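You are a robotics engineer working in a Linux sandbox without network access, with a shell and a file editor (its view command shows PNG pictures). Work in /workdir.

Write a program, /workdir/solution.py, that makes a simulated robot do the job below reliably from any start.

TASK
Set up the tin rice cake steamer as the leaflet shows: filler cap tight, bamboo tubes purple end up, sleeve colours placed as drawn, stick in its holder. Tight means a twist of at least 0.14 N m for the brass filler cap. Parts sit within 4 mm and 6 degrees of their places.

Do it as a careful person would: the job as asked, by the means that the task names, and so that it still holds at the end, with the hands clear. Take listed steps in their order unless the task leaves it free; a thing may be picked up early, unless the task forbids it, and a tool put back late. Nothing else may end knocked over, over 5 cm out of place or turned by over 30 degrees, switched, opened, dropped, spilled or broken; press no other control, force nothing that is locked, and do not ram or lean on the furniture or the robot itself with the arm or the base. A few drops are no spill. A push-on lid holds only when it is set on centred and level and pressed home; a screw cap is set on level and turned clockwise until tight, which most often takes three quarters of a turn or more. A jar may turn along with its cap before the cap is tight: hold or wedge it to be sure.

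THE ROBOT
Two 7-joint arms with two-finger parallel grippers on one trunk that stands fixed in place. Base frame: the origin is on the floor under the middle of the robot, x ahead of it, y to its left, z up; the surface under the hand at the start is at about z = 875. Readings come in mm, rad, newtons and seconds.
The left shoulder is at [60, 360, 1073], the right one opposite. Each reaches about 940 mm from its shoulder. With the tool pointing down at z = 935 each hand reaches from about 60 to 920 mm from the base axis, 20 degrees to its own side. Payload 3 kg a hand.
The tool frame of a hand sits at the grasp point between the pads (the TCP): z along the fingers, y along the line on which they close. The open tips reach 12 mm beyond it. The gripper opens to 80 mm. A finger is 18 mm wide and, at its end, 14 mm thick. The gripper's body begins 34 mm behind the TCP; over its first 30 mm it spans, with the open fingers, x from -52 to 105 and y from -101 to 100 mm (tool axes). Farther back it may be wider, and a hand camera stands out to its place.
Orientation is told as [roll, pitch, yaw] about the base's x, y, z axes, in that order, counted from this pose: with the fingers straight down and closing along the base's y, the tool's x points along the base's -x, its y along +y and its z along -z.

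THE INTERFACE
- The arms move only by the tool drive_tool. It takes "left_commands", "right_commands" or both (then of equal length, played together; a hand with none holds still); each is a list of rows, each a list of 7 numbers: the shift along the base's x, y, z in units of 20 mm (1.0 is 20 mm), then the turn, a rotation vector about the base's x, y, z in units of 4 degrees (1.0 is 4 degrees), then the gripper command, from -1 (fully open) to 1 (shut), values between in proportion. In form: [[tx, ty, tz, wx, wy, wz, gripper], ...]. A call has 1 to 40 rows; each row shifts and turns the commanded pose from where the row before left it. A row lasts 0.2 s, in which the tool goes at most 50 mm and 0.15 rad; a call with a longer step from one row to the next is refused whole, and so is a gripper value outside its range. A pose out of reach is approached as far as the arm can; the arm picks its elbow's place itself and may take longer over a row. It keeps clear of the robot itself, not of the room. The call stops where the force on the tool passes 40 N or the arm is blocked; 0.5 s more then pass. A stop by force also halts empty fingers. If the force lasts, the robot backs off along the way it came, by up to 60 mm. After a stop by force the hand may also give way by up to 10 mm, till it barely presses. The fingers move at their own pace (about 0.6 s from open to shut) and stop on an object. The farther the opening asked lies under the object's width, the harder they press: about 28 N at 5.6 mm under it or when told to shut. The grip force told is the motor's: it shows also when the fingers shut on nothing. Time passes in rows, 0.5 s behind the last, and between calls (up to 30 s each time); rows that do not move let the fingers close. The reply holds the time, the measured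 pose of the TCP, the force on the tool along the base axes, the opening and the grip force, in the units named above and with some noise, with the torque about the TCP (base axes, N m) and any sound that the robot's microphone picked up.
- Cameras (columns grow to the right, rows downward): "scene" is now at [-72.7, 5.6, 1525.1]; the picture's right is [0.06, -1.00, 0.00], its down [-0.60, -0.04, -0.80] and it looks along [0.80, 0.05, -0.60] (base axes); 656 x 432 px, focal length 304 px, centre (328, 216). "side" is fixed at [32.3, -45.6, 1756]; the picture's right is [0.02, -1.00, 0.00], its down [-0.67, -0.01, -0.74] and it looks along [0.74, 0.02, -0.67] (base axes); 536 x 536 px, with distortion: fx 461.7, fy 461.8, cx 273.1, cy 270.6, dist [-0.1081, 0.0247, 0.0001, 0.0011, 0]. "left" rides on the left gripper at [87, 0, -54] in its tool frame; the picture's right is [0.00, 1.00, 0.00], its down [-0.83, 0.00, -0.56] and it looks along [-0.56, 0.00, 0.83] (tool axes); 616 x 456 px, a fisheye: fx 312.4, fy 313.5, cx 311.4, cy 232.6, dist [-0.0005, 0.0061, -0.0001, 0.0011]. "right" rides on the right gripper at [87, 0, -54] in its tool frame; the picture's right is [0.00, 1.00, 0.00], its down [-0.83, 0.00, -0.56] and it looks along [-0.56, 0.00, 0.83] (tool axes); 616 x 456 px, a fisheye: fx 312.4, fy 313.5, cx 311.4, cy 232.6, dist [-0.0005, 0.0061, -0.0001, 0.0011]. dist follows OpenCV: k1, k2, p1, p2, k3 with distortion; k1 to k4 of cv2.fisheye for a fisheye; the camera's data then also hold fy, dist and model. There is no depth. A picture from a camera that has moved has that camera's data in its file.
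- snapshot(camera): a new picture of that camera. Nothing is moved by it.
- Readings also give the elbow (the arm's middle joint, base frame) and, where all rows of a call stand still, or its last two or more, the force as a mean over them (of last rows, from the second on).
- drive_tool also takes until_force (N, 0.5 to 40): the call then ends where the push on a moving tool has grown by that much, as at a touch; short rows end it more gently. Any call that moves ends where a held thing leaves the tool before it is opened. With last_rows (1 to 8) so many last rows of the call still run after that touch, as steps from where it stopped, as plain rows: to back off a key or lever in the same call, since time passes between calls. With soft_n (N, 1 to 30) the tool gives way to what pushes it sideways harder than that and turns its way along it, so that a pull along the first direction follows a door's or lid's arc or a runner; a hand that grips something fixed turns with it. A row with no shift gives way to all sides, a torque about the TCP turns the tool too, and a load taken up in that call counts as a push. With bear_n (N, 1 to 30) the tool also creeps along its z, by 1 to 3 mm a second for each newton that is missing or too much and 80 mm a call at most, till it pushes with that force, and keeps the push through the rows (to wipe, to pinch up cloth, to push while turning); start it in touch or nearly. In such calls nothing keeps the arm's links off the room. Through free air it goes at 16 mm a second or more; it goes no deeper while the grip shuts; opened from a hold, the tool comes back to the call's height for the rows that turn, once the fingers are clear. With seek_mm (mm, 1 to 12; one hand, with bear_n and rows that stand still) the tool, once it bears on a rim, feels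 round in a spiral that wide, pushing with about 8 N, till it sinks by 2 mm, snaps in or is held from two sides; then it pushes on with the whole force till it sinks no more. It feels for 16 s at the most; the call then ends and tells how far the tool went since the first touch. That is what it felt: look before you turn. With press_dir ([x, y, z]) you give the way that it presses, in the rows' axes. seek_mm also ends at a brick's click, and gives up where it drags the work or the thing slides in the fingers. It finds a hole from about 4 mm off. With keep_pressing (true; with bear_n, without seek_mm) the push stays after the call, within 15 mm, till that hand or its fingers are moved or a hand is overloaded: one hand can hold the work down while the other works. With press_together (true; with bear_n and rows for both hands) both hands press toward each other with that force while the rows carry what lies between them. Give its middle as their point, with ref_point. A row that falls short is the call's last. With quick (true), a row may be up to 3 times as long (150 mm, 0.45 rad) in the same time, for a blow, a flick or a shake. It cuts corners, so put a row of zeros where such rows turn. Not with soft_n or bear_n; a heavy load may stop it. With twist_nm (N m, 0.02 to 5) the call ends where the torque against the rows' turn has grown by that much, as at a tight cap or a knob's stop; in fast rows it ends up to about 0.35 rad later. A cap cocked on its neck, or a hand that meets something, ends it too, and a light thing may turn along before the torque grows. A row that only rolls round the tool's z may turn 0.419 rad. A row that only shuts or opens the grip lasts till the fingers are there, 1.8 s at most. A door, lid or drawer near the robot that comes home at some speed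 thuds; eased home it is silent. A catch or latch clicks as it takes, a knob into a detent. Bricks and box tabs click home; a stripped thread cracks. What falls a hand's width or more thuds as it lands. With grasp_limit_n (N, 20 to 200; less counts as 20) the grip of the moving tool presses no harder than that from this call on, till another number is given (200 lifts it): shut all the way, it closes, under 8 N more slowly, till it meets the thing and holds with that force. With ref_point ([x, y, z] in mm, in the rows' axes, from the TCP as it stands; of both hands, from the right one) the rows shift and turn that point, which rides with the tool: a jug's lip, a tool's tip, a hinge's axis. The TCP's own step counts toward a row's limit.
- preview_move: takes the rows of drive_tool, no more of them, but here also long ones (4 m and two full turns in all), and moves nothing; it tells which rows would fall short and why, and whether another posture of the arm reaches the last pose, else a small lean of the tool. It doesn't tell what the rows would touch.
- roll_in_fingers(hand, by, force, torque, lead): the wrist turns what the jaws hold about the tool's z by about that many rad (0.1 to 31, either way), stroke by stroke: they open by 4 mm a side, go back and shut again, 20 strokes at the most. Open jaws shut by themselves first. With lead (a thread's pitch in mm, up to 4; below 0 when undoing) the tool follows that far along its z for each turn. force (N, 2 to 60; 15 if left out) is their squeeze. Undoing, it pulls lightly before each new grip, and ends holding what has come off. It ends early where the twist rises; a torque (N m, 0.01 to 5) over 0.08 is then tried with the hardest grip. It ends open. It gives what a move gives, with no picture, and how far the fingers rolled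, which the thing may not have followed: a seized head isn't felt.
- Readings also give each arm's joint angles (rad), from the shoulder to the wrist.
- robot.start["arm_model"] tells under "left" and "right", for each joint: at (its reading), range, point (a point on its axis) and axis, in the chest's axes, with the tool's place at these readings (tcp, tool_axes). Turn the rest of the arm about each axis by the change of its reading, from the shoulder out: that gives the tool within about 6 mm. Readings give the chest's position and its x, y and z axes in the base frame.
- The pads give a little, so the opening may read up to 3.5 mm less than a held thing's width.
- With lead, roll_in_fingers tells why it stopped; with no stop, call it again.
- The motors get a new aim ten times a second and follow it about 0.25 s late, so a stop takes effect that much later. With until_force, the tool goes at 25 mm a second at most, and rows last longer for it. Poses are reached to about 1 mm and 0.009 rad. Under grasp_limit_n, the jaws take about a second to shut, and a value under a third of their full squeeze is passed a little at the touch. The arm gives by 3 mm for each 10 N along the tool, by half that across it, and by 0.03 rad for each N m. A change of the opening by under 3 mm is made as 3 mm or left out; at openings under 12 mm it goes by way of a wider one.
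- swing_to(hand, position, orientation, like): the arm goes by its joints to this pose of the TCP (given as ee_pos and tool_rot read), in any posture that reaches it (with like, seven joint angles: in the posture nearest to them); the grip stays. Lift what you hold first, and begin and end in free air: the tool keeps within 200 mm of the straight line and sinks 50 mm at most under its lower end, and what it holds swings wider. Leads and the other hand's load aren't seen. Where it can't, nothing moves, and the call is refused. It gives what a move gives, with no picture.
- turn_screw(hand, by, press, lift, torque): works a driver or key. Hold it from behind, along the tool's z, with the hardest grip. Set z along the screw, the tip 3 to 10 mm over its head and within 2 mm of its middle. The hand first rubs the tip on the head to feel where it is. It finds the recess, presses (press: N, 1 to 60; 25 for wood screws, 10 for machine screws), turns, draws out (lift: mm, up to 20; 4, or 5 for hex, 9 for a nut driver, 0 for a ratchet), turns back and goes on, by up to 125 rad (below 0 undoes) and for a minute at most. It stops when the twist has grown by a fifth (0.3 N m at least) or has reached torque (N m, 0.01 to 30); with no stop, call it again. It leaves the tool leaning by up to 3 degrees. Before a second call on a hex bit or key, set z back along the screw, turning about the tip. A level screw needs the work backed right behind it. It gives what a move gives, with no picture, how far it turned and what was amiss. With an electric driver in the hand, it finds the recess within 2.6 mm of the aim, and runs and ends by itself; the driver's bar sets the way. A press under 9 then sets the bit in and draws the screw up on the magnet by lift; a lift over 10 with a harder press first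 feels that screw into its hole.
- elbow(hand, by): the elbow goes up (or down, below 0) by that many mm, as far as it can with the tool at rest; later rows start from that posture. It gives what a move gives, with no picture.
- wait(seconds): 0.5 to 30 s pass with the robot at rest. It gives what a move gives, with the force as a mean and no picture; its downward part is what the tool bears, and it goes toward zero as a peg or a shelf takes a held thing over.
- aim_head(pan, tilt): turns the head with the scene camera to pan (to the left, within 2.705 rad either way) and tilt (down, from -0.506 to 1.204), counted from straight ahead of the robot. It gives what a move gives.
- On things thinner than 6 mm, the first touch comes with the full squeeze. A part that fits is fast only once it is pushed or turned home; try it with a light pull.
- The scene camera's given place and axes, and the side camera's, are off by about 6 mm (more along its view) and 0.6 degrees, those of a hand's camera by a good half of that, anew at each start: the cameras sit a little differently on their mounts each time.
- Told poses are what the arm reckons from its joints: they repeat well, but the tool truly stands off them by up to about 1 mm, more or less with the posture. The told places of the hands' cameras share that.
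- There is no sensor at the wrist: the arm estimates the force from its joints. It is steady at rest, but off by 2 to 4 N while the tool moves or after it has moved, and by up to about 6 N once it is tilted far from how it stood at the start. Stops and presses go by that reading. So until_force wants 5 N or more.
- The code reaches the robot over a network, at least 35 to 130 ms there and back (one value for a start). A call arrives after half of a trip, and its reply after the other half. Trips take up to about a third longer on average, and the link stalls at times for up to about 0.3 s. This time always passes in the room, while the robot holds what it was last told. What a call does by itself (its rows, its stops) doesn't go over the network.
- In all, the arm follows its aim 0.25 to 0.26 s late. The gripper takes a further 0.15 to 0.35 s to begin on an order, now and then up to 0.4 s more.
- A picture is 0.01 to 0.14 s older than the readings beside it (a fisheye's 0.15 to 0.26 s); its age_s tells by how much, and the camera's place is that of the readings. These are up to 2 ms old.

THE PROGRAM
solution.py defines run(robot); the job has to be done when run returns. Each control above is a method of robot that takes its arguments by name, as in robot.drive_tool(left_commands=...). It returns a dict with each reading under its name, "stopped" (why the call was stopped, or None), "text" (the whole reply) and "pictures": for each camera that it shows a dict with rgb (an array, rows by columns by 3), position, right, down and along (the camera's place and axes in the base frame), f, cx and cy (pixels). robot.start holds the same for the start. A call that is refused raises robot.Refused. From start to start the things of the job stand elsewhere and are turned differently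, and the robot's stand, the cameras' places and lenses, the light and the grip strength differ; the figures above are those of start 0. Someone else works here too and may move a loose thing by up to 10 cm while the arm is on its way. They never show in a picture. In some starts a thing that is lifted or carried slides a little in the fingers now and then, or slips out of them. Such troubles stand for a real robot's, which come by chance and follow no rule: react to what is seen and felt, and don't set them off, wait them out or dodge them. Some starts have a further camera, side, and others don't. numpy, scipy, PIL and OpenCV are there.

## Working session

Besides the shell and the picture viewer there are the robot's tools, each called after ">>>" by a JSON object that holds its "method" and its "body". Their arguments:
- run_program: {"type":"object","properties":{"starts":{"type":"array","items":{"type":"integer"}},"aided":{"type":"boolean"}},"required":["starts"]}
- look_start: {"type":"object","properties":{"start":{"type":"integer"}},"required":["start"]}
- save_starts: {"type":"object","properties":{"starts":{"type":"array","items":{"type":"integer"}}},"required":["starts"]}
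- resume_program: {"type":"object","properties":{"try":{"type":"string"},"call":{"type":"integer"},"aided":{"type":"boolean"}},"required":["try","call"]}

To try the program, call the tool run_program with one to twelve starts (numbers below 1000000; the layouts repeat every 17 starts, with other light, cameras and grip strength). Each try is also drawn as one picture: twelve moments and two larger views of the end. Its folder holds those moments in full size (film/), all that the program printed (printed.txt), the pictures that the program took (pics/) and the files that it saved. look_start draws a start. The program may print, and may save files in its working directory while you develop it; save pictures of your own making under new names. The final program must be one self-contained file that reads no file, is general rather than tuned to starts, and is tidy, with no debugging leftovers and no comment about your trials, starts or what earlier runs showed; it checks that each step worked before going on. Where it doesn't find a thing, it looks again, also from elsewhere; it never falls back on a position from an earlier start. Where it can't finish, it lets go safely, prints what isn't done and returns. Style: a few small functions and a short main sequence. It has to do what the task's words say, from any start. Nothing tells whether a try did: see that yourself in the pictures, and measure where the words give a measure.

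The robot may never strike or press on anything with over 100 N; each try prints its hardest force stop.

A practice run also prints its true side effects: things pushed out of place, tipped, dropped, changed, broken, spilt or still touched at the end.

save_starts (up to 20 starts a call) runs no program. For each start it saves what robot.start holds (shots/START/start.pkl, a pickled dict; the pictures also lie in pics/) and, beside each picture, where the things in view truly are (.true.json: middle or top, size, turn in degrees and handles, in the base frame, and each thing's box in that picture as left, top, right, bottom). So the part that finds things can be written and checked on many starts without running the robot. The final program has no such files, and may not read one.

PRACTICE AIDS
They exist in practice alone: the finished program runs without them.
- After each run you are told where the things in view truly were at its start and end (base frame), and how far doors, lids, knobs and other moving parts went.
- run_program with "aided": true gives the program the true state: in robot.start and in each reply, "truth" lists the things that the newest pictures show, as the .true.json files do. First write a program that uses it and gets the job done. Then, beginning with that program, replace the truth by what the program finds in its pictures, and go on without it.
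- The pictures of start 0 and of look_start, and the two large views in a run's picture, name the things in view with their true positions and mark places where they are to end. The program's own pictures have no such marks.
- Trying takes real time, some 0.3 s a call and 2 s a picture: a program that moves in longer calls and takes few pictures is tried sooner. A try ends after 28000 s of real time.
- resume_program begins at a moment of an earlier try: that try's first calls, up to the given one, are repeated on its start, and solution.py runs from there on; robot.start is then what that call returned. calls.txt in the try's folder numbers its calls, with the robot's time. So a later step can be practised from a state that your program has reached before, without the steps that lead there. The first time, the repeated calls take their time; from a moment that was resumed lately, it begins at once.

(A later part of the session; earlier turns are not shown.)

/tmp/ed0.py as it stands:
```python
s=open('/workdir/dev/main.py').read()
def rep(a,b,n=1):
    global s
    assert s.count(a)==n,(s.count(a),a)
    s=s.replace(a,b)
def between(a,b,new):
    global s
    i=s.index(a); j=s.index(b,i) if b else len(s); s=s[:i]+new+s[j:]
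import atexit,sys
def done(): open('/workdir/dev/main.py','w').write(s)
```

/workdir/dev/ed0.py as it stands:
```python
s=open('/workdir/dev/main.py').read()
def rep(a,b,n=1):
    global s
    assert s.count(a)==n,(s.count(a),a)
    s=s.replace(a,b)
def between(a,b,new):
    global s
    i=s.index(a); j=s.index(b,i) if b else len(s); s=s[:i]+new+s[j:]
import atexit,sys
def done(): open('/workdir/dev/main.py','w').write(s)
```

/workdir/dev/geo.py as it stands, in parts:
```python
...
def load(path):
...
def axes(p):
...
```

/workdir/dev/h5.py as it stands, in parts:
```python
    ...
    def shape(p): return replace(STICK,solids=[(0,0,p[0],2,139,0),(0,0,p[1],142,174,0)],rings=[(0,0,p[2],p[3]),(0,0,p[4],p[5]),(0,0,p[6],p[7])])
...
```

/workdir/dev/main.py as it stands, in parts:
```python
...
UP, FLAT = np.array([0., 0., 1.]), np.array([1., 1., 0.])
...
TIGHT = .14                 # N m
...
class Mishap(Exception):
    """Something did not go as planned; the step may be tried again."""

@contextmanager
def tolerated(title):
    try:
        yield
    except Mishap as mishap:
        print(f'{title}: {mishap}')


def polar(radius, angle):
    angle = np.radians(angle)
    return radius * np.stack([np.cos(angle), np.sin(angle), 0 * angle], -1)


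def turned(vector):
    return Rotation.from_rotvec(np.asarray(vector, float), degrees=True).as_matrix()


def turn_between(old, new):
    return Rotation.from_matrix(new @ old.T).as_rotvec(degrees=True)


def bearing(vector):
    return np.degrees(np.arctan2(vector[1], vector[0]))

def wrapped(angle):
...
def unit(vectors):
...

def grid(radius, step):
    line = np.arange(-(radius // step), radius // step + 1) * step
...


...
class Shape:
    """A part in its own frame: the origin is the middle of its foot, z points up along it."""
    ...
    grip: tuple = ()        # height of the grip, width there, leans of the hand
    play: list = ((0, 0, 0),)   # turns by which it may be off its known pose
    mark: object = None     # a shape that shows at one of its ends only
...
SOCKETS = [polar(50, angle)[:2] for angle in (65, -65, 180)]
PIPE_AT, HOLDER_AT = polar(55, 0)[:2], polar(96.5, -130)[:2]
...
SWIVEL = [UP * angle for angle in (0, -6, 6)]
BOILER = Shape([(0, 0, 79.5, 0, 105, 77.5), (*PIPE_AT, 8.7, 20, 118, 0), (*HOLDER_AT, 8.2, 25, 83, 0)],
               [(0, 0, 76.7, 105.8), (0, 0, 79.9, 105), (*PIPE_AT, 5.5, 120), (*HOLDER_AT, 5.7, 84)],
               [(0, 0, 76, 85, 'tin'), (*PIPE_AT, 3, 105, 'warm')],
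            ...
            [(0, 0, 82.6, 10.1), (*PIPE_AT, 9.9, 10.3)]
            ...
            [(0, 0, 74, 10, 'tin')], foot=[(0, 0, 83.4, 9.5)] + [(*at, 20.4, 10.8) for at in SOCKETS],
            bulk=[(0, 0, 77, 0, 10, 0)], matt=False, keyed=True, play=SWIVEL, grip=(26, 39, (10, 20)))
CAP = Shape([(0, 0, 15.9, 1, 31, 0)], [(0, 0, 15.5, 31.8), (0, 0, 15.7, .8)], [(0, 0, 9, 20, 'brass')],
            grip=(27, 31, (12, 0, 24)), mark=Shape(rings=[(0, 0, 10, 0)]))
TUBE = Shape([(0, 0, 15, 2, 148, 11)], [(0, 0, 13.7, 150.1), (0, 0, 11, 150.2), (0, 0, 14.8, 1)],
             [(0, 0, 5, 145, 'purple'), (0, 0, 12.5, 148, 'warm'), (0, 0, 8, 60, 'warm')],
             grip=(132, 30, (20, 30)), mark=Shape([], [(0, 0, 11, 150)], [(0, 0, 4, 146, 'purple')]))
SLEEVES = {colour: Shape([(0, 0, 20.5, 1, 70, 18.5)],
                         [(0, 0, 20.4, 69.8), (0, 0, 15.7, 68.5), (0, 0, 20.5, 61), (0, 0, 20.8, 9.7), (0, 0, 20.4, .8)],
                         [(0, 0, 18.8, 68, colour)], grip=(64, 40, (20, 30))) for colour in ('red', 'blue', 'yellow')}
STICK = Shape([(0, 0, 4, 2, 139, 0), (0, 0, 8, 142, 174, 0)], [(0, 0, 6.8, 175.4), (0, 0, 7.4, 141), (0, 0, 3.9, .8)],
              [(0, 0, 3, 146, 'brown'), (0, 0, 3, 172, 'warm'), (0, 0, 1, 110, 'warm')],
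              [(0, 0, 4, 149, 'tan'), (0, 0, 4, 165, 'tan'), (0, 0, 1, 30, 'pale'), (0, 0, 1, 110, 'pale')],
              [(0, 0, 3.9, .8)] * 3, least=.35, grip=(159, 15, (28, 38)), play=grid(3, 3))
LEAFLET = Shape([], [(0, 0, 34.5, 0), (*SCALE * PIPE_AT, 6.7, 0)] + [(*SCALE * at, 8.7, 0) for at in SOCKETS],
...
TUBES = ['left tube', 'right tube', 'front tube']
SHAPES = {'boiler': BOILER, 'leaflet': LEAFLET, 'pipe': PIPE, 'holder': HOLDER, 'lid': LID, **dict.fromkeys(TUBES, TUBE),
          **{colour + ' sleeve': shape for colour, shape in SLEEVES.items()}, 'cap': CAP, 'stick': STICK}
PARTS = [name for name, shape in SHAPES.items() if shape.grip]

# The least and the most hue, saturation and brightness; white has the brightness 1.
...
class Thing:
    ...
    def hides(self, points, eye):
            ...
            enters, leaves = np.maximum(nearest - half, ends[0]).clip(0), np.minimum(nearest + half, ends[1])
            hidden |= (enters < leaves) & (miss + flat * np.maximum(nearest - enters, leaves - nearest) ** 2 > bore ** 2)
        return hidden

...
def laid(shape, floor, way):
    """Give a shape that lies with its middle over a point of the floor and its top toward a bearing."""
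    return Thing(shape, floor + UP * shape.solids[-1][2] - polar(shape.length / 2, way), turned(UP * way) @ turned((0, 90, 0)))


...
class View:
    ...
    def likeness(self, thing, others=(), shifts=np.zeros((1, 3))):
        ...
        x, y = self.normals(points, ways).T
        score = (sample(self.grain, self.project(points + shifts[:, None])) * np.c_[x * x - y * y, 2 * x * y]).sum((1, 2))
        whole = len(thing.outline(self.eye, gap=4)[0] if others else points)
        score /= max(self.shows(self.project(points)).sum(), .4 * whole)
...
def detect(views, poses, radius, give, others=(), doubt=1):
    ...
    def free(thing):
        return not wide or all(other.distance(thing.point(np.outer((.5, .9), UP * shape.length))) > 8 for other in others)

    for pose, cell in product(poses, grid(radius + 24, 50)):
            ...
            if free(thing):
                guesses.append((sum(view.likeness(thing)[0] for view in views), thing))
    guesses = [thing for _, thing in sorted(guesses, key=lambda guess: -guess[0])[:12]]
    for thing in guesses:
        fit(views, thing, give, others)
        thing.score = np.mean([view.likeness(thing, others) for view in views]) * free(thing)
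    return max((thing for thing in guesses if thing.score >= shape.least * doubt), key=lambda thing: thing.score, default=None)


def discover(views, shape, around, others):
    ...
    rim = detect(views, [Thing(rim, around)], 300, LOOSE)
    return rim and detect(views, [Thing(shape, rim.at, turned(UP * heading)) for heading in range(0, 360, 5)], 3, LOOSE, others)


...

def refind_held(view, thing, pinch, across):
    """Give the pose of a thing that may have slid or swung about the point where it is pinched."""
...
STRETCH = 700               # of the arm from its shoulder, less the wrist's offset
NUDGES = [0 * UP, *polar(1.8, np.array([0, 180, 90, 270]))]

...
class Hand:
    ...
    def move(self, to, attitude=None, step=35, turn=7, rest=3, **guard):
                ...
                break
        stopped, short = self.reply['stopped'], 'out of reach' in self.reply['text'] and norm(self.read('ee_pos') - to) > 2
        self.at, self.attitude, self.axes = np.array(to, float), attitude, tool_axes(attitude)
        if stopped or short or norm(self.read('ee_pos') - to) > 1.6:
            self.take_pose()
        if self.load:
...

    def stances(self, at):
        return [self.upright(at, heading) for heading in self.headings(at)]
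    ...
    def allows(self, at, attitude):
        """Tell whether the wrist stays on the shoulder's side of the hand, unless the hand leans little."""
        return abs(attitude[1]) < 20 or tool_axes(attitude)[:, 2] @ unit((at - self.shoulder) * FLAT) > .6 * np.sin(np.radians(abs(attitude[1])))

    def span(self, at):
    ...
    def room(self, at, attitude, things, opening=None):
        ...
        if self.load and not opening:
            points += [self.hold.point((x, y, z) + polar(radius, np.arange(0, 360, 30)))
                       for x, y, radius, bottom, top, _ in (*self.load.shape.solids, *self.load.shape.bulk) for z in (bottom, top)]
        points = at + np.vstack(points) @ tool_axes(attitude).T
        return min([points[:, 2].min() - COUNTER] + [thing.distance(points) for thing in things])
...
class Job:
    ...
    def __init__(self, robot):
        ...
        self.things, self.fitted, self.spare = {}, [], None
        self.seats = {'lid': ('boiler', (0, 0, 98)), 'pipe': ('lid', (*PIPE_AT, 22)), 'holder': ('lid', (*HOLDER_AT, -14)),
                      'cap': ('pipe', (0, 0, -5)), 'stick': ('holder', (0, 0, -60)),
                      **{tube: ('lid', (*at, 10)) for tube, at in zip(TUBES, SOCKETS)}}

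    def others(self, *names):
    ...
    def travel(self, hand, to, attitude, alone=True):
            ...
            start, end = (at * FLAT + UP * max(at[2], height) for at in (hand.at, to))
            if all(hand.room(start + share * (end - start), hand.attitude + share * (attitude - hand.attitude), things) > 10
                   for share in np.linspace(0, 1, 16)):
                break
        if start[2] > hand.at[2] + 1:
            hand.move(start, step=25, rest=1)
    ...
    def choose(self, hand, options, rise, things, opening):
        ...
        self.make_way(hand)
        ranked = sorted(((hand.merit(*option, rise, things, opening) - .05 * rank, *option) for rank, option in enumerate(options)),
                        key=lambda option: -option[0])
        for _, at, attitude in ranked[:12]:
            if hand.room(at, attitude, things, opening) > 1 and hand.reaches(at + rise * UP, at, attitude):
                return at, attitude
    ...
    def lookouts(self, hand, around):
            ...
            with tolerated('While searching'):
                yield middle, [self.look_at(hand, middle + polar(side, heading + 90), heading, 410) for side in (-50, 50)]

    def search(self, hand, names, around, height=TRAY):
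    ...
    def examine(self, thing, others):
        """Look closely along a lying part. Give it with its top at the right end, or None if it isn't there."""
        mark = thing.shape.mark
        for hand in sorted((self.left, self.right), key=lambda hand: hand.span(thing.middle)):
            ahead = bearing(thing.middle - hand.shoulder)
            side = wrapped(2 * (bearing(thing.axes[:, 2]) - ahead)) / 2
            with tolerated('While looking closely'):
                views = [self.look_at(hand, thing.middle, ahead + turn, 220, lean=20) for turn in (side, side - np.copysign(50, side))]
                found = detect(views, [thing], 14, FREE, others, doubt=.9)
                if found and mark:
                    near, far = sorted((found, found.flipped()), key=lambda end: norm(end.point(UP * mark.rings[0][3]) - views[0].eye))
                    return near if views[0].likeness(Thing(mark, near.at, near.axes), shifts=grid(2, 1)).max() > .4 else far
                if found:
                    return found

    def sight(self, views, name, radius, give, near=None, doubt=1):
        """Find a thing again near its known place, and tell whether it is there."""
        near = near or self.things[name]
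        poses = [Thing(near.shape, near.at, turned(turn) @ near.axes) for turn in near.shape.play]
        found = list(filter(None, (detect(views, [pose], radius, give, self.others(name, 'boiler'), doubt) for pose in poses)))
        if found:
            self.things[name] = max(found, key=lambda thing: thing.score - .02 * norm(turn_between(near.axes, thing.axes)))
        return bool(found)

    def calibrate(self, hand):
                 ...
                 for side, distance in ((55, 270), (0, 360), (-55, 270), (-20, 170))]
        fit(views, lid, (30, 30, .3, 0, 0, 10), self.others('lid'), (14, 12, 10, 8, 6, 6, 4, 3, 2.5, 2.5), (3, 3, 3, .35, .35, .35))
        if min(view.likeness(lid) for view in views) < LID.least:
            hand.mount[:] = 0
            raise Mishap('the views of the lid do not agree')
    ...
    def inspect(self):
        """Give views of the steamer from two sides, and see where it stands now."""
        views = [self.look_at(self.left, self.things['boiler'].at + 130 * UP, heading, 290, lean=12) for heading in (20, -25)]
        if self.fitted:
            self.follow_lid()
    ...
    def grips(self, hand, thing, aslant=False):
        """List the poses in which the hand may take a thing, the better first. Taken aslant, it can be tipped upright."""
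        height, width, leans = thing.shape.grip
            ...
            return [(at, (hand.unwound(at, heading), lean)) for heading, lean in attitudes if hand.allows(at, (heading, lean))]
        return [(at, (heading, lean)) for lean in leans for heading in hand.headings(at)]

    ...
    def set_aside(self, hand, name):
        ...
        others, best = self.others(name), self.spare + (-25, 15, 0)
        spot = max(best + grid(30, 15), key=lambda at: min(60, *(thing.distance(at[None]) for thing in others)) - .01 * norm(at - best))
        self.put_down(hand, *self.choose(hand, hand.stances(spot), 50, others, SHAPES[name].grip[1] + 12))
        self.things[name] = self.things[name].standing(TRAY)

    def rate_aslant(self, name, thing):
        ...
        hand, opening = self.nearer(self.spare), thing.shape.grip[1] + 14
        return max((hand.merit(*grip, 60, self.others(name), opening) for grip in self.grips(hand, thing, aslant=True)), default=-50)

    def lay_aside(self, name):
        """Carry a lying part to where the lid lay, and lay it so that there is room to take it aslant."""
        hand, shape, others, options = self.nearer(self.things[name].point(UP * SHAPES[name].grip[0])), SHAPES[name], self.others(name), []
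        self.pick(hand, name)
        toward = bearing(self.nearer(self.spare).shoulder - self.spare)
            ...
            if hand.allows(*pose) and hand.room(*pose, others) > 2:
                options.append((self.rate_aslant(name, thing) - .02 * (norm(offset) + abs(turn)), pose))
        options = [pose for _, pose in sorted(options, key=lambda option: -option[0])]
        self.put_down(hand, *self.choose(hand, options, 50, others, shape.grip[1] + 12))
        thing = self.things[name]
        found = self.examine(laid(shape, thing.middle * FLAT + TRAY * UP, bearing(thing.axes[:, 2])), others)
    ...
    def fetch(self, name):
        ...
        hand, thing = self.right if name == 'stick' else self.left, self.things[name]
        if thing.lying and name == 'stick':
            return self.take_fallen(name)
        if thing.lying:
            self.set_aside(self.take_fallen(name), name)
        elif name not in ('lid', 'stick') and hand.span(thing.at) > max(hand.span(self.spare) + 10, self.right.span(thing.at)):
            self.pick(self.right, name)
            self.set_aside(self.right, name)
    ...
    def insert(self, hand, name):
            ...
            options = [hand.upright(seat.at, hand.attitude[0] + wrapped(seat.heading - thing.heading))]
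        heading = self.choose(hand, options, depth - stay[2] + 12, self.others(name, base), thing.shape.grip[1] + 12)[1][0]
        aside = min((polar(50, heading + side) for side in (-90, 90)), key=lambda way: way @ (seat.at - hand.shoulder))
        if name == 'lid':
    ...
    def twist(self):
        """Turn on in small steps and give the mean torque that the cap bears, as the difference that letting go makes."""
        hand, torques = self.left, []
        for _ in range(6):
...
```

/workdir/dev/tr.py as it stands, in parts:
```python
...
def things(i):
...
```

```bash
cd /workdir; dev/py - <<'EOF'
exec(open('/workdir/dev/ed0.py').read())
rep("""SLEEVES = {colour: Shape([(0, 0, 20.5, 1, 70, 18.5)],
                         [(0, 0, 20.4, 69.8), (0, 0, 15.7, 68.5), (0, 0, 20.5, 61), (0, 0, 20.8, 9.7), (0, 0, 20.4, .8)],
                         [(0, 0, 18.8, 68, colour)], grip=(64, 40, (20, 30))) for colour in ('red', 'blue', 'yellow')}
""", """SLEEVE = Shape([(0, 0, 20.5, 1, 70, 18.5)],
               [(0, 0, 20.4, 69.8), (0, 0, 15.7, 68.5), (0, 0, 20.5, 61), (0, 0, 20.8, 9.7), (0, 0, 20.4, .8)],
               grip=(64, 40, (20, 30)))
SLEEVES = {colour: replace(SLEEVE, paint=[(0, 0, 18.8, 68, colour)]) for colour in ('red', 'blue', 'yellow')}
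""")
rep("""SHAPES = {'boiler': BOILER, 'leaflet': LEAFLET, 'pipe': PIPE, 'holder': HOLDER, 'lid': LID, **dict.fromkeys(TUBES, TUBE),
          **{colour + ' sleeve': shape for colour, shape in SLEEVES.items()}, 'cap': CAP, 'stick': STICK}
""", """SHAPES = {'boiler': BOILER, 'leaflet': LEAFLET, 'pipe': PIPE, 'holder': HOLDER, 'lid': LID,
          **dict.fromkeys(TUBES, TUBE), **{colour + ' sleeve': shape for colour, shape in SLEEVES.items()},
          'cap': CAP, 'stick': STICK}
""")
rep("""            hidden |= (enters < leaves) & (miss + flat * np.maximum(nearest - enters, leaves - nearest) ** 2 > bore ** 2)
""", """            farthest = miss + flat * np.maximum(nearest - enters, leaves - nearest) ** 2
            hidden |= (enters < leaves) & (farthest > bore ** 2)
""")
rep("""    return Thing(shape, floor + UP * shape.solids[-1][2] - polar(shape.length / 2, way), turned(UP * way) @ turned((0, 90, 0)))
""", """    foot = floor + UP * shape.solids[-1][2] - polar(shape.length / 2, way)
    return Thing(shape, foot, turned(UP * way) @ turned((0, 90, 0)))
""")
rep("""        score = (sample(self.grain, self.project(points + shifts[:, None])) * np.c_[x * x - y * y, 2 * x * y]).sum((1, 2))
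""", """        grain = sample(self.grain, self.project(points + shifts[:, None]))
        score = (grain * np.c_[x * x - y * y, 2 * x * y]).sum((1, 2))
""")
rep("""        return not wide or all(other.distance(thing.point(np.outer((.5, .9), UP * shape.length))) > 8 for other in others)
""", """        core = thing.point(np.outer((.5, .9), UP * shape.length))
        return not wide or all(other.distance(core) > 8 for other in others)
""")
rep("""    return max((thing for thing in guesses if thing.score >= shape.least * doubt), key=lambda thing: thing.score, default=None)
""", """    seen = [thing for thing in guesses if thing.score >= shape.least * doubt]
    return max(seen, key=lambda thing: thing.score, default=None)
""")
rep("""    return rim and detect(views, [Thing(shape, rim.at, turned(UP * heading)) for heading in range(0, 360, 5)], 3, LOOSE, others)
""", """    if rim:
        poses = [Thing(shape, rim.at, turned(UP * heading)) for heading in range(0, 360, 5)]
        return detect(views, poses, 3, LOOSE, others)
""")
rep("""        stopped, short = self.reply['stopped'], 'out of reach' in self.reply['text'] and norm(self.read('ee_pos') - to) > 2
        self.at, self.attitude, self.axes = np.array(to, float), attitude, tool_axes(attitude)
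        if stopped or short or norm(self.read('ee_pos') - to) > 1.6:
""", """        stopped, miss = self.reply['stopped'], norm(self.read('ee_pos') - to)
        short = 'out of reach' in self.reply['text'] and miss > 2
        self.at, self.attitude, self.axes = np.array(to, float), attitude, tool_axes(attitude)
        if stopped or miss > 1.6:
""")
rep("""        return abs(attitude[1]) < 20 or tool_axes(attitude)[:, 2] @ unit((at - self.shoulder) * FLAT) > .6 * np.sin(np.radians(abs(attitude[1])))
""", """        lean, outward = abs(attitude[1]), unit((at - self.shoulder) * FLAT)
        return lean < 20 or tool_axes(attitude)[:, 2] @ outward > .6 * np.sin(np.radians(lean))
""")
rep("""            points += [self.hold.point((x, y, z) + polar(radius, np.arange(0, 360, 30)))
                       for x, y, radius, bottom, top, _ in (*self.load.shape.solids, *self.load.shape.bulk) for z in (bottom, top)]
""", """            for x, y, radius, bottom, top, _ in (*self.load.shape.solids, *self.load.shape.bulk):
                points += [self.hold.point((x, y, z) + polar(radius, np.arange(0, 360, 30))) for z in (bottom, top)]
""")
rep("""        self.seats = {'lid': ('boiler', (0, 0, 98)), 'pipe': ('lid', (*PIPE_AT, 22)), 'holder': ('lid', (*HOLDER_AT, -14)),
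                      'cap': ('pipe', (0, 0, -5)), 'stick': ('holder', (0, 0, -60)),
""", """        self.seats = {'lid': ('boiler', (0, 0, 98)),
                      'pipe': ('lid', (*PIPE_AT, 22)), 'cap': ('pipe', (0, 0, -5)),
                      'holder': ('lid', (*HOLDER_AT, -14)), 'stick': ('holder', (0, 0, -60)),
""")
rep("""            if all(hand.room(start + share * (end - start), hand.attitude + share * (attitude - hand.attitude), things) > 10
                   for share in np.linspace(0, 1, 16)):
                break
""", """            way = zip(np.linspace(start, end, 16), np.linspace(hand.attitude, attitude, 16))
            if all(hand.room(*pose, things) > 10 for pose in way):
                break
""")
rep("""        ranked = sorted(((hand.merit(*option, rise, things, opening) - .05 * rank, *option) for rank, option in enumerate(options)),
                        key=lambda option: -option[0])
        for _, at, attitude in ranked[:12]:
""", """        merits = [hand.merit(*option, rise, things, opening) - .05 * rank for rank, option in enumerate(options)]
        for at, attitude in best_first(options, merits)[:12]:
""")
rep("""def grid(radius, step):""", """def best_first(items, merits):
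    return [items[index] for index in np.argsort(np.negative(merits), kind='stable')]


def grid(radius, step):""")
rep("""                guesses.append((sum(view.likeness(thing)[0] for view in views), thing))
    guesses = [thing for _, thing in sorted(guesses, key=lambda guess: -guess[0])[:12]]
""", """                guesses.append(thing)
    guesses = best_first(guesses, [sum(view.likeness(thing)[0] for view in views) for thing in guesses])[:12]
""")
rep("""                yield middle, [self.look_at(hand, middle + polar(side, heading + 90), heading, 410) for side in (-50, 50)]
""", """                points = [middle + polar(side, heading + 90) for side in (-50, 50)]
                yield middle, [self.look_at(hand, point, heading, 410) for point in points]
""")
between("""        mark = thing.shape.mark
""", """    def sight(""", """        for hand in sorted((self.left, self.right), key=lambda hand: hand.span(thing.middle)):
            ahead = bearing(thing.middle - hand.shoulder)
            side = wrapped(2 * (bearing(thing.axes[:, 2]) - ahead)) / 2
            with tolerated('While looking closely'):
                views = [self.look_at(hand, thing.middle, ahead + turn, 220, lean=20)
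                         for turn in (side, side - np.copysign(50, side))]
                found = detect(views, [thing], 14, FREE, others, doubt=.9)
                if found:
                    return right_way_round(views[0], found)

""")
rep("""def refind_held(""", """def right_way_round(view, thing):
    \"\"\"Give a lying thing with its top at the right end, by whether its mark shows at the end near the eye.\"\"\"
    mark = thing.shape.mark
    if not mark:
        return thing
    near, far = sorted((thing, thing.flipped()), key=lambda end: norm(end.point(UP * mark.rings[0][3]) - view.eye))
    return near if view.likeness(Thing(mark, near.at, near.axes), shifts=grid(2, 1)).max() > .4 else far


def refind_held(""")
rep("""        near = near or self.things[name]
        poses = [Thing(near.shape, near.at, turned(turn) @ near.axes) for turn in near.shape.play]
        found = list(filter(None, (detect(views, [pose], radius, give, self.others(name, 'boiler'), doubt) for pose in poses)))
        if found:
            self.things[name] = max(found, key=lambda thing: thing.score - .02 * norm(turn_between(near.axes, thing.axes)))
""", """        near, others = near or self.things[name], self.others(name, 'boiler')
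        poses = [Thing(near.shape, near.at, turned(turn) @ near.axes) for turn in near.shape.play]
        found = list(filter(None, (detect(views, [pose], radius, give, others, doubt) for pose in poses)))
        merits = [thing.score - .02 * norm(turn_between(near.axes, thing.axes)) for thing in found]
        if found:
            self.things[name] = best_first(found, merits)[0]
""")
rep("""        fit(views, lid, (30, 30, .3, 0, 0, 10), self.others('lid'), (14, 12, 10, 8, 6, 6, 4, 3, 2.5, 2.5), (3, 3, 3, .35, .35, .35))
""", """        fit(views, lid, (30, 30, .3, 0, 0, 10), self.others('lid'),
            reaches=(14, 12, 10, 8, 6, 6, 4, 3, 2.5, 2.5), mount_give=(3, 3, 3, .35, .35, .35))
""")
rep("""        views = [self.look_at(self.left, self.things['boiler'].at + 130 * UP, heading, 290, lean=12) for heading in (20, -25)]
""", """        point = self.things['boiler'].at + 130 * UP
        views = [self.look_at(self.left, point, heading, 290, lean=12) for heading in (20, -25)]
""")
between('''        """List the poses in which the hand may take a thing''', """        return [(at, (heading, lean)) for lean in leans for heading""",
'''        """List the poses in which the hand may take a thing, the better first. Aslant, it can be tipped upright."""
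        height, width, leans = thing.shape.grip
        at = thing.point(height * UP)
        if thing.shape is LID:
            at = thing.point((*SOCKETS[2], height))
            return [(at, (wrapped(thing.heading + side), lean)) for lean in leans for side in (-90, 90)]
        if thing.lying:
            at, way = at + UP * max(0, 16.5 - width / 2), bearing(thing.axes[:, 2])
            attitudes = [(-48, 0)] if aslant else product((0, 15, -15, -30, -45), (0, 180))
            poses = [(at, (hand.unwound(at, way + back), lean)) for lean, back in attitudes]
            return [pose for pose in poses if hand.allows(*pose)]
''')
rep("""        spot = max(best + grid(30, 15), key=lambda at: min(60, *(thing.distance(at[None]) for thing in others)) - .01 * norm(at - best))
""", """        spot = max(best + grid(30, 15),
                   key=lambda at: min(60, *(thing.distance(at[None]) for thing in others)) - .01 * norm(at - best))
""")
rep("""        return max((hand.merit(*grip, 60, self.others(name), opening) for grip in self.grips(hand, thing, aslant=True)), default=-50)
""", """        grips = self.grips(hand, thing, aslant=True)
        return max((hand.merit(*grip, 60, self.others(name), opening) for grip in grips), default=-50)
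""")
rep("""        hand, shape, others, options = self.nearer(self.things[name].point(UP * SHAPES[name].grip[0])), SHAPES[name], self.others(name), []
""", """        shape, others, options, merits = SHAPES[name], self.others(name), [], []
        hand = self.nearer(self.things[name].point(UP * shape.grip[0]))
""")
rep("""                options.append((self.rate_aslant(name, thing) - .02 * (norm(offset) + abs(turn)), pose))
        options = [pose for _, pose in sorted(options, key=lambda option: -option[0])]
        self.put_down(hand, *self.choose(hand, options, 50, others, shape.grip[1] + 12))
""", """                options.append(pose)
                merits.append(self.rate_aslant(name, thing) - .02 * (norm(offset) + abs(turn)))
        self.put_down(hand, *self.choose(hand, best_first(options, merits), 50, others, shape.grip[1] + 12))
""")
rep("""        if thing.lying and name == 'stick':
            return self.take_fallen(name)
""", """        far = hand.span(thing.at) > max(hand.span(self.spare) + 10, self.right.span(thing.at))
        if thing.lying and name == 'stick':
            return self.take_fallen(name)
""")
rep("""        elif name not in ('lid', 'stick') and hand.span(thing.at) > max(hand.span(self.spare) + 10, self.right.span(thing.at)):
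""", """        elif far and name not in ('lid', 'stick'):
""")
rep("""        heading = self.choose(hand, options, depth - stay[2] + 12, self.others(name, base), thing.shape.grip[1] + 12)[1][0]
""", """        rise, opening = depth - stay[2] + 12, thing.shape.grip[1] + 12
        _, (heading, _) = self.choose(hand, options, rise, self.others(name, base), opening)
""")
rep('''        """Turn on in small steps and give the mean torque that the cap bears, as the difference that letting go makes."""
''', '''        """Turn on in small steps and give the mean torque on the cap, as the difference that letting go makes."""
''')
done()
EOF
awk 'length>120 {print NR": "$0}' dev/main.py; dev/build; grep -n "def insert" dev/main.py; sed -n '/def insert/,/def clear_hands/p;/def hold_boiler/,/def attempt/p' dev/main.py
```

```text
1011 dev/main.py
859:    def insert(self, hand, name):
    def insert(self, hand, name):
        """Lower the load into its place, after a look at both from the side; on a miss, try a little off."""
        base, thing = self.seats[name][0], hand.load
        depth = {'lid': 24, 'cap': 5, 'stick': 60, **dict.fromkeys(TUBES, 24)}.get(name, 126)
        stay = 38 * UP * name.endswith('sleeve')
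        seat = self.seat(name)
        options = hand.stances(seat.at + stay)
        if thing.shape.keyed:
            options = [hand.upright(seat.at, hand.attitude[0] + wrapped(seat.heading - thing.heading))]
        rise, opening = depth - stay[2] + 12, thing.shape.grip[1] + 12
        _, (heading, _) = self.choose(hand, options, rise, self.others(name, base), opening)
        aside = min((polar(50, heading + side) for side in (-90, 90)), key=lambda way: way @ (seat.at - hand.shoulder))
        if name == 'lid':
            aside = polar(CAMERA[0], heading) + polar(50, seat.heading)
        for nudge in NUDGES:
            self.travel(hand, *hand.upright(seat.at + (depth + 12) * UP + aside, heading))
            view = hand.look()
            self.check_load(hand, view)
            if not self.sight([view], base, 8, LOOSE if base in TUBES else LEVEL, doubt=.5):
                raise Mishap(f'the {base} is not where it was')
            seat = self.seat(name)
            if thing.shape.keyed:
                heading = hand.attitude[0] + wrapped(seat.heading - thing.heading)
            mouth = seat.at + depth * self.things[base].axes[:, 2] + nudge
            hand.move(*hand.upright(mouth + 10 * UP, heading))
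            goal = hand.at - (10 + depth) * UP + stay
            touched = hand.move(goal - 9 * UP * (not stay.any()), step=3, until_force=9 if name == 'lid' else 6)
            if (touched or stay.any()) and hand.at[2] < goal[2] + min(4, depth / 2):
                if name == 'stick':
                    hand.move(hand.at + UP)     # let go under load, it would tip over in its holder
                return self.release(hand)
            hand.move(hand.upright(mouth + 12 * UP, heading)[0], step=10)
        raise Mishap('it does not go in')

    def clear_hands(self):
    def hold_boiler(self):
        """Take the boiler by the stick's holder, and give the point from which the hand came in."""
        hand, attitude = self.right, (self.things['boiler'].heading + 50, 45)
        view = self.look_at(hand, self.things['holder'].at, attitude[0], 210, lean=20)
        if not self.sight([view], 'holder', 8, LEVEL, doubt=.6):
            raise Mishap('the holder is not where it was')
        at = self.things['holder'].at - polar(4, attitude[0]) - 14 * UP
        back = at - 80 * tool_axes(attitude)[:, 2]
        hand.open(36)
        self.travel(hand, back, attitude)
        return at, back

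    def twist(self):
        """Turn on in small steps and give the mean torque on the cap, as the difference that letting go makes."""
        hand, torques = self.left, []
        for _ in range(6):
            hand.move(hand.at, hand.attitude - (2, 0), rest=0, twist_nm=1)
            torques.append(hand.read('wrist_torque')[2])
        hand.open(38)
        hand.move(hand.at, rest=4)
        return np.mean(torques) - hand.read('wrist_torque')[2]

    def tighten(self):
        """Screw the cap down stroke by stroke while the right hand keeps the boiler from turning."""
        hand, lean, torques = self.left, 12, []
        holder, back = self.hold_boiler()
        try:
            if self.right.move(holder, step=8, until_force=10):
                raise Mishap('the fingers met the boiler')
            self.right.grip(17)
            hand.open(38)
            self.travel(hand, self.things['cap'].at + 85 * UP, (55, lean), alone=False)
            if not self.sight([hand.look()], 'lid', 8, LEVEL, doubt=.5):
                raise Mishap('the lid is not where it was')
            at = self.seat('pipe').at + 21 * UP
            hand.move(at + 30 * UP)
            for _ in range(20):
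                if hand.move(at, (55, lean), step=8, turn=8, rest=2, until_force=10 if hand.at[2] > at[2] + 10 else 25):
                    raise Mishap('the fingers met something')
                hand.grip(31)
                if torques and torques[-1] > .1 or hand.move(at - .7 * UP, (-65, lean), rest=1, twist_nm=.3):
                    torques.append(self.twist())
                    if len(torques) > 1 and min(torques[-2:]) > TIGHT:
                        break
                else:
                    hand.open(38)
            else:
                raise Mishap('it does not get tight')
        finally:
            hand.open(max(38, hand.opening))
            hand.move(hand.at + 60 * UP * (hand.at[2] < 1100), step=15, rest=1)
            self.right.open(36)
            self.right.move(back, step=15)
        self.seats['cap'] = ('pipe', (0, 0, -11))
        if not self.in_place('cap'):
            raise Mishap('it is not screwed down')

    def attempt(self, title, step, *arguments):
```

```bash
cd /workdir; dev/py - <<'EOF'
exec(open('/workdir/dev/ed0.py').read())
rep("""    play: list = ((0, 0, 0),)""", """    entry: tuple = ()       # how deep it goes into or over its base, and how much of that it slides by itself
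    play: list = ((0, 0, 0),)""")
rep("""            bulk=[(0, 0, 77, 0, 10, 0)], matt=False, keyed=True, play=SWIVEL, grip=(26, 39, (10, 20)))""",
    """            bulk=[(0, 0, 77, 0, 10, 0)], matt=False, keyed=True, play=SWIVEL, grip=(26, 39, (10, 20)), entry=(24, 0))""")
rep("grip=(27, 31, (12, 0, 24)), mark", "grip=(27, 31, (12, 0, 24)), entry=(5, 0), mark")
rep("grip=(132, 30, (20, 30)), mark", "grip=(132, 30, (20, 30)), entry=(24, 0), mark")
rep("grip=(64, 40, (20, 30)))", "grip=(64, 40, (20, 30)), entry=(126, 38))")
rep("grip=(159, 15, (28, 38)), play", "grip=(159, 15, (28, 38)), entry=(60, 0), play")
between("    def insert(self", "    def clear_hands", '''    def take_aim(self, hand, name, heading):
        """Look at the load and its base from the side. Give the mouth of its place, and the heading to go in with."""
        base, thing, seat = self.seats[name][0], hand.load, self.seat(name)
        depth = thing.shape.entry[0]
        aside = min((polar(50, heading + side) for side in (-90, 90)), key=lambda way: way @ (seat.at - hand.shoulder))
        if name == 'lid':
            aside = polar(CAMERA[0], heading) + polar(50, seat.heading)
        self.travel(hand, *hand.upright(seat.at + (depth + 12) * UP + aside, heading))
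        view = hand.look()
        self.check_load(hand, view)
        if not self.sight([view], base, 8, LOOSE if base in TUBES else LEVEL, doubt=.5):
            raise Mishap(f'the {base} is not where it was')
        seat = self.seat(name)
        mouth = seat.at + depth * self.things[base].axes[:, 2]
        return mouth, hand.matching(seat) if thing.shape.keyed else heading

    def insert(self, hand, name):
        """Lower the load into its place and let go; on a miss, try a little off."""
        shape, seat, others = SHAPES[name], self.seat(name), self.others(name, self.seats[name][0])
        depth, slide = shape.entry
        options = [hand.upright(seat.at, hand.matching(seat))] if shape.keyed else hand.stances(seat.at + slide * UP)
        _, (heading, _) = self.choose(hand, options, depth - slide + 12, others, shape.grip[1] + 12)
        for nudge in NUDGES:
            mouth, heading = self.take_aim(hand, name, heading)
            hand.move(*hand.upright(mouth + nudge + 10 * UP, heading))
            goal = hand.at - (10 + depth - slide) * UP
            touched = hand.move(goal if slide else goal - 9 * UP, step=3, until_force=9 if name == 'lid' else 6)
            if (touched or slide) and hand.at[2] < goal[2] + min(4, depth / 2):
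                if name == 'stick':
                    hand.move(hand.at + UP)     # eases the pressure, which would make it lean in its holder
                return self.release(hand)
            hand.move(hand.upright(mouth + nudge + 12 * UP, heading)[0], step=10)
        raise Mishap('it does not go in')

''')
rep('''    def stances(self, at):''', '''    def matching(self, thing):
        """Give the heading at which the load is turned like a thing."""
        return self.attitude[0] + wrapped(thing.heading - self.load.heading)

    def stances(self, at):''')
between("    def hold_boiler(self", "    def twist(self", '''    @contextmanager
    def boiler_held(self):
        """Keep the boiler from turning: the right hand holds it by the stick's holder till the left one is clear."""
        hand, other, attitude = self.right, self.left, (self.things['boiler'].heading + 50, 45)
        view = self.look_at(hand, self.things['holder'].at, attitude[0], 210, lean=20)
        if not self.sight([view], 'holder', 8, LEVEL, doubt=.6):
            raise Mishap('the holder is not where it was')
        at = self.things['holder'].at - polar(4, attitude[0]) - 14 * UP
        back = at - 80 * tool_axes(attitude)[:, 2]
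        hand.open(36)
        self.travel(hand, back, attitude)
        try:
            if hand.move(at, step=8, until_force=10):
                raise Mishap('the fingers met the boiler')
            hand.grip(17)
            yield
        finally:
            other.open(max(38, other.opening))
            other.move(other.at + 60 * UP * (other.at[2] < 1100), step=15, rest=1)
            hand.open(36)
            hand.move(back, step=15)

''')
between("    def tighten(self", "    def attempt(self", '''    def screw_down(self, at):
        """Turn the cap stroke by stroke, till it has twice in a row borne more than the torque asked for."""
        hand, torques = self.left, [0]
        for _ in range(20):
            if hand.move(at, STROKE[0], step=8, turn=8, rest=2, until_force=10 if hand.at[2] > at[2] + 10 else 25):
                raise Mishap('the fingers met something')
            hand.grip(CAP.grip[1])
            if torques[-1] > .1 or hand.move(at - .7 * UP, STROKE[1], rest=1, twist_nm=.3):
                torques.append(self.twist())
                if min(torques[-2:]) > TIGHT:
                    return
            else:
                hand.open(38)
        raise Mishap('it does not get tight')

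    def tighten(self):
        with self.boiler_held():
            self.left.open(38)
            self.travel(self.left, self.things['cap'].at + 85 * UP, STROKE[0], alone=False)
            if not self.sight([self.left.look()], 'lid', 8, LEVEL, doubt=.5):
                raise Mishap('the lid is not where it was')
            at = self.seat('pipe').at + 21 * UP
            self.left.move(at + 30 * UP)
            self.screw_down(at)
        self.seats['cap'] = ('pipe', (0, 0, -11))
        if not self.in_place('cap'):
            raise Mishap('it is not screwed down')

''')
rep("""NUDGES = [""", """STROKE = (55, 12), (-65, 12)    # the attitudes between which the left hand turns the cap
NUDGES = [""")
done()
EOF
awk 'length>120 {print NR": "$0}' dev/main.py; dev/build; python3 -m pyflakes dev/main.py 2>&1 | head; cat dev/tip.py; cat dev/buildtip
```

```text
1020 dev/main.py
python3.13: No module named pyflakes


# ---- dev: drop parts on purpose
_fetch = Job.fetch
_tip = dict(todo=None, rng=None)
def fetch(self, name):
    if _tip['todo'] is None:
        rng = _tip['rng'] = np.random.default_rng(int(abs(self.robot.start['left_ee_pos'][0]) * 10) + SEED)
        _tip['todo'] = {'cap', str(rng.choice(TUBES)), str(rng.choice(list(SLEEVES))) + ' sleeve', 'stick'}
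    if name in _tip['todo']:
        _tip['todo'].remove(name); rng = _tip['rng']; hand = self.right
        self.pick(hand, name)
        tilt = {'cap': -65, 'stick': -15}.get(name, -40 if 'sleeve' in name else -20)
        for _ in range(500):
            spot = self.spare + (rng.uniform(-50, 40), rng.uniform(-50, 70), 0)
            heading = bearing(spot - hand.shoulder) + rng.uniform(-110, 110)
            at, att = hand.upright(spot + 40 * UP, heading)
            if all(hand.merit(at - 30 * UP, (att[0], att[1] + t), 120, self.others(name), 80) > 5 for t in (0, tilt / 2, tilt)): break
        at, att = hand.upright(spot + 40 * UP, heading)
        self.travel(hand, at, att)
        hand.move(hand.at, (att[0], att[1] + tilt))
        hand.move(hand.at - (15 if name == 'cap' else 30) * UP, step=10)
        thing = hand.load; hand.open(80); thing.lost = True
        self.robot.wait(seconds=3); _D['truth'] = self.robot.snapshot(camera='scene').get('truth', [])
        print('  TIPPED', name, spot, [(t['centre'], t['tilt']) for t in _D['truth'] if name.split()[-1] in t['name'] and (t.get('tilt') or 0) > 20])
        raise Mishap('dropped on purpose')
    return _fetch(self, name)
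Job.fetch = fetch
#!/bin/sh
cd /workdir; (cat dev/main.py dev/tail.py; echo "SEED = ${1:-0}"; cat dev/tip.py) > solution.py; dev/py -c "import solution" && wc -l dev/main.py
```

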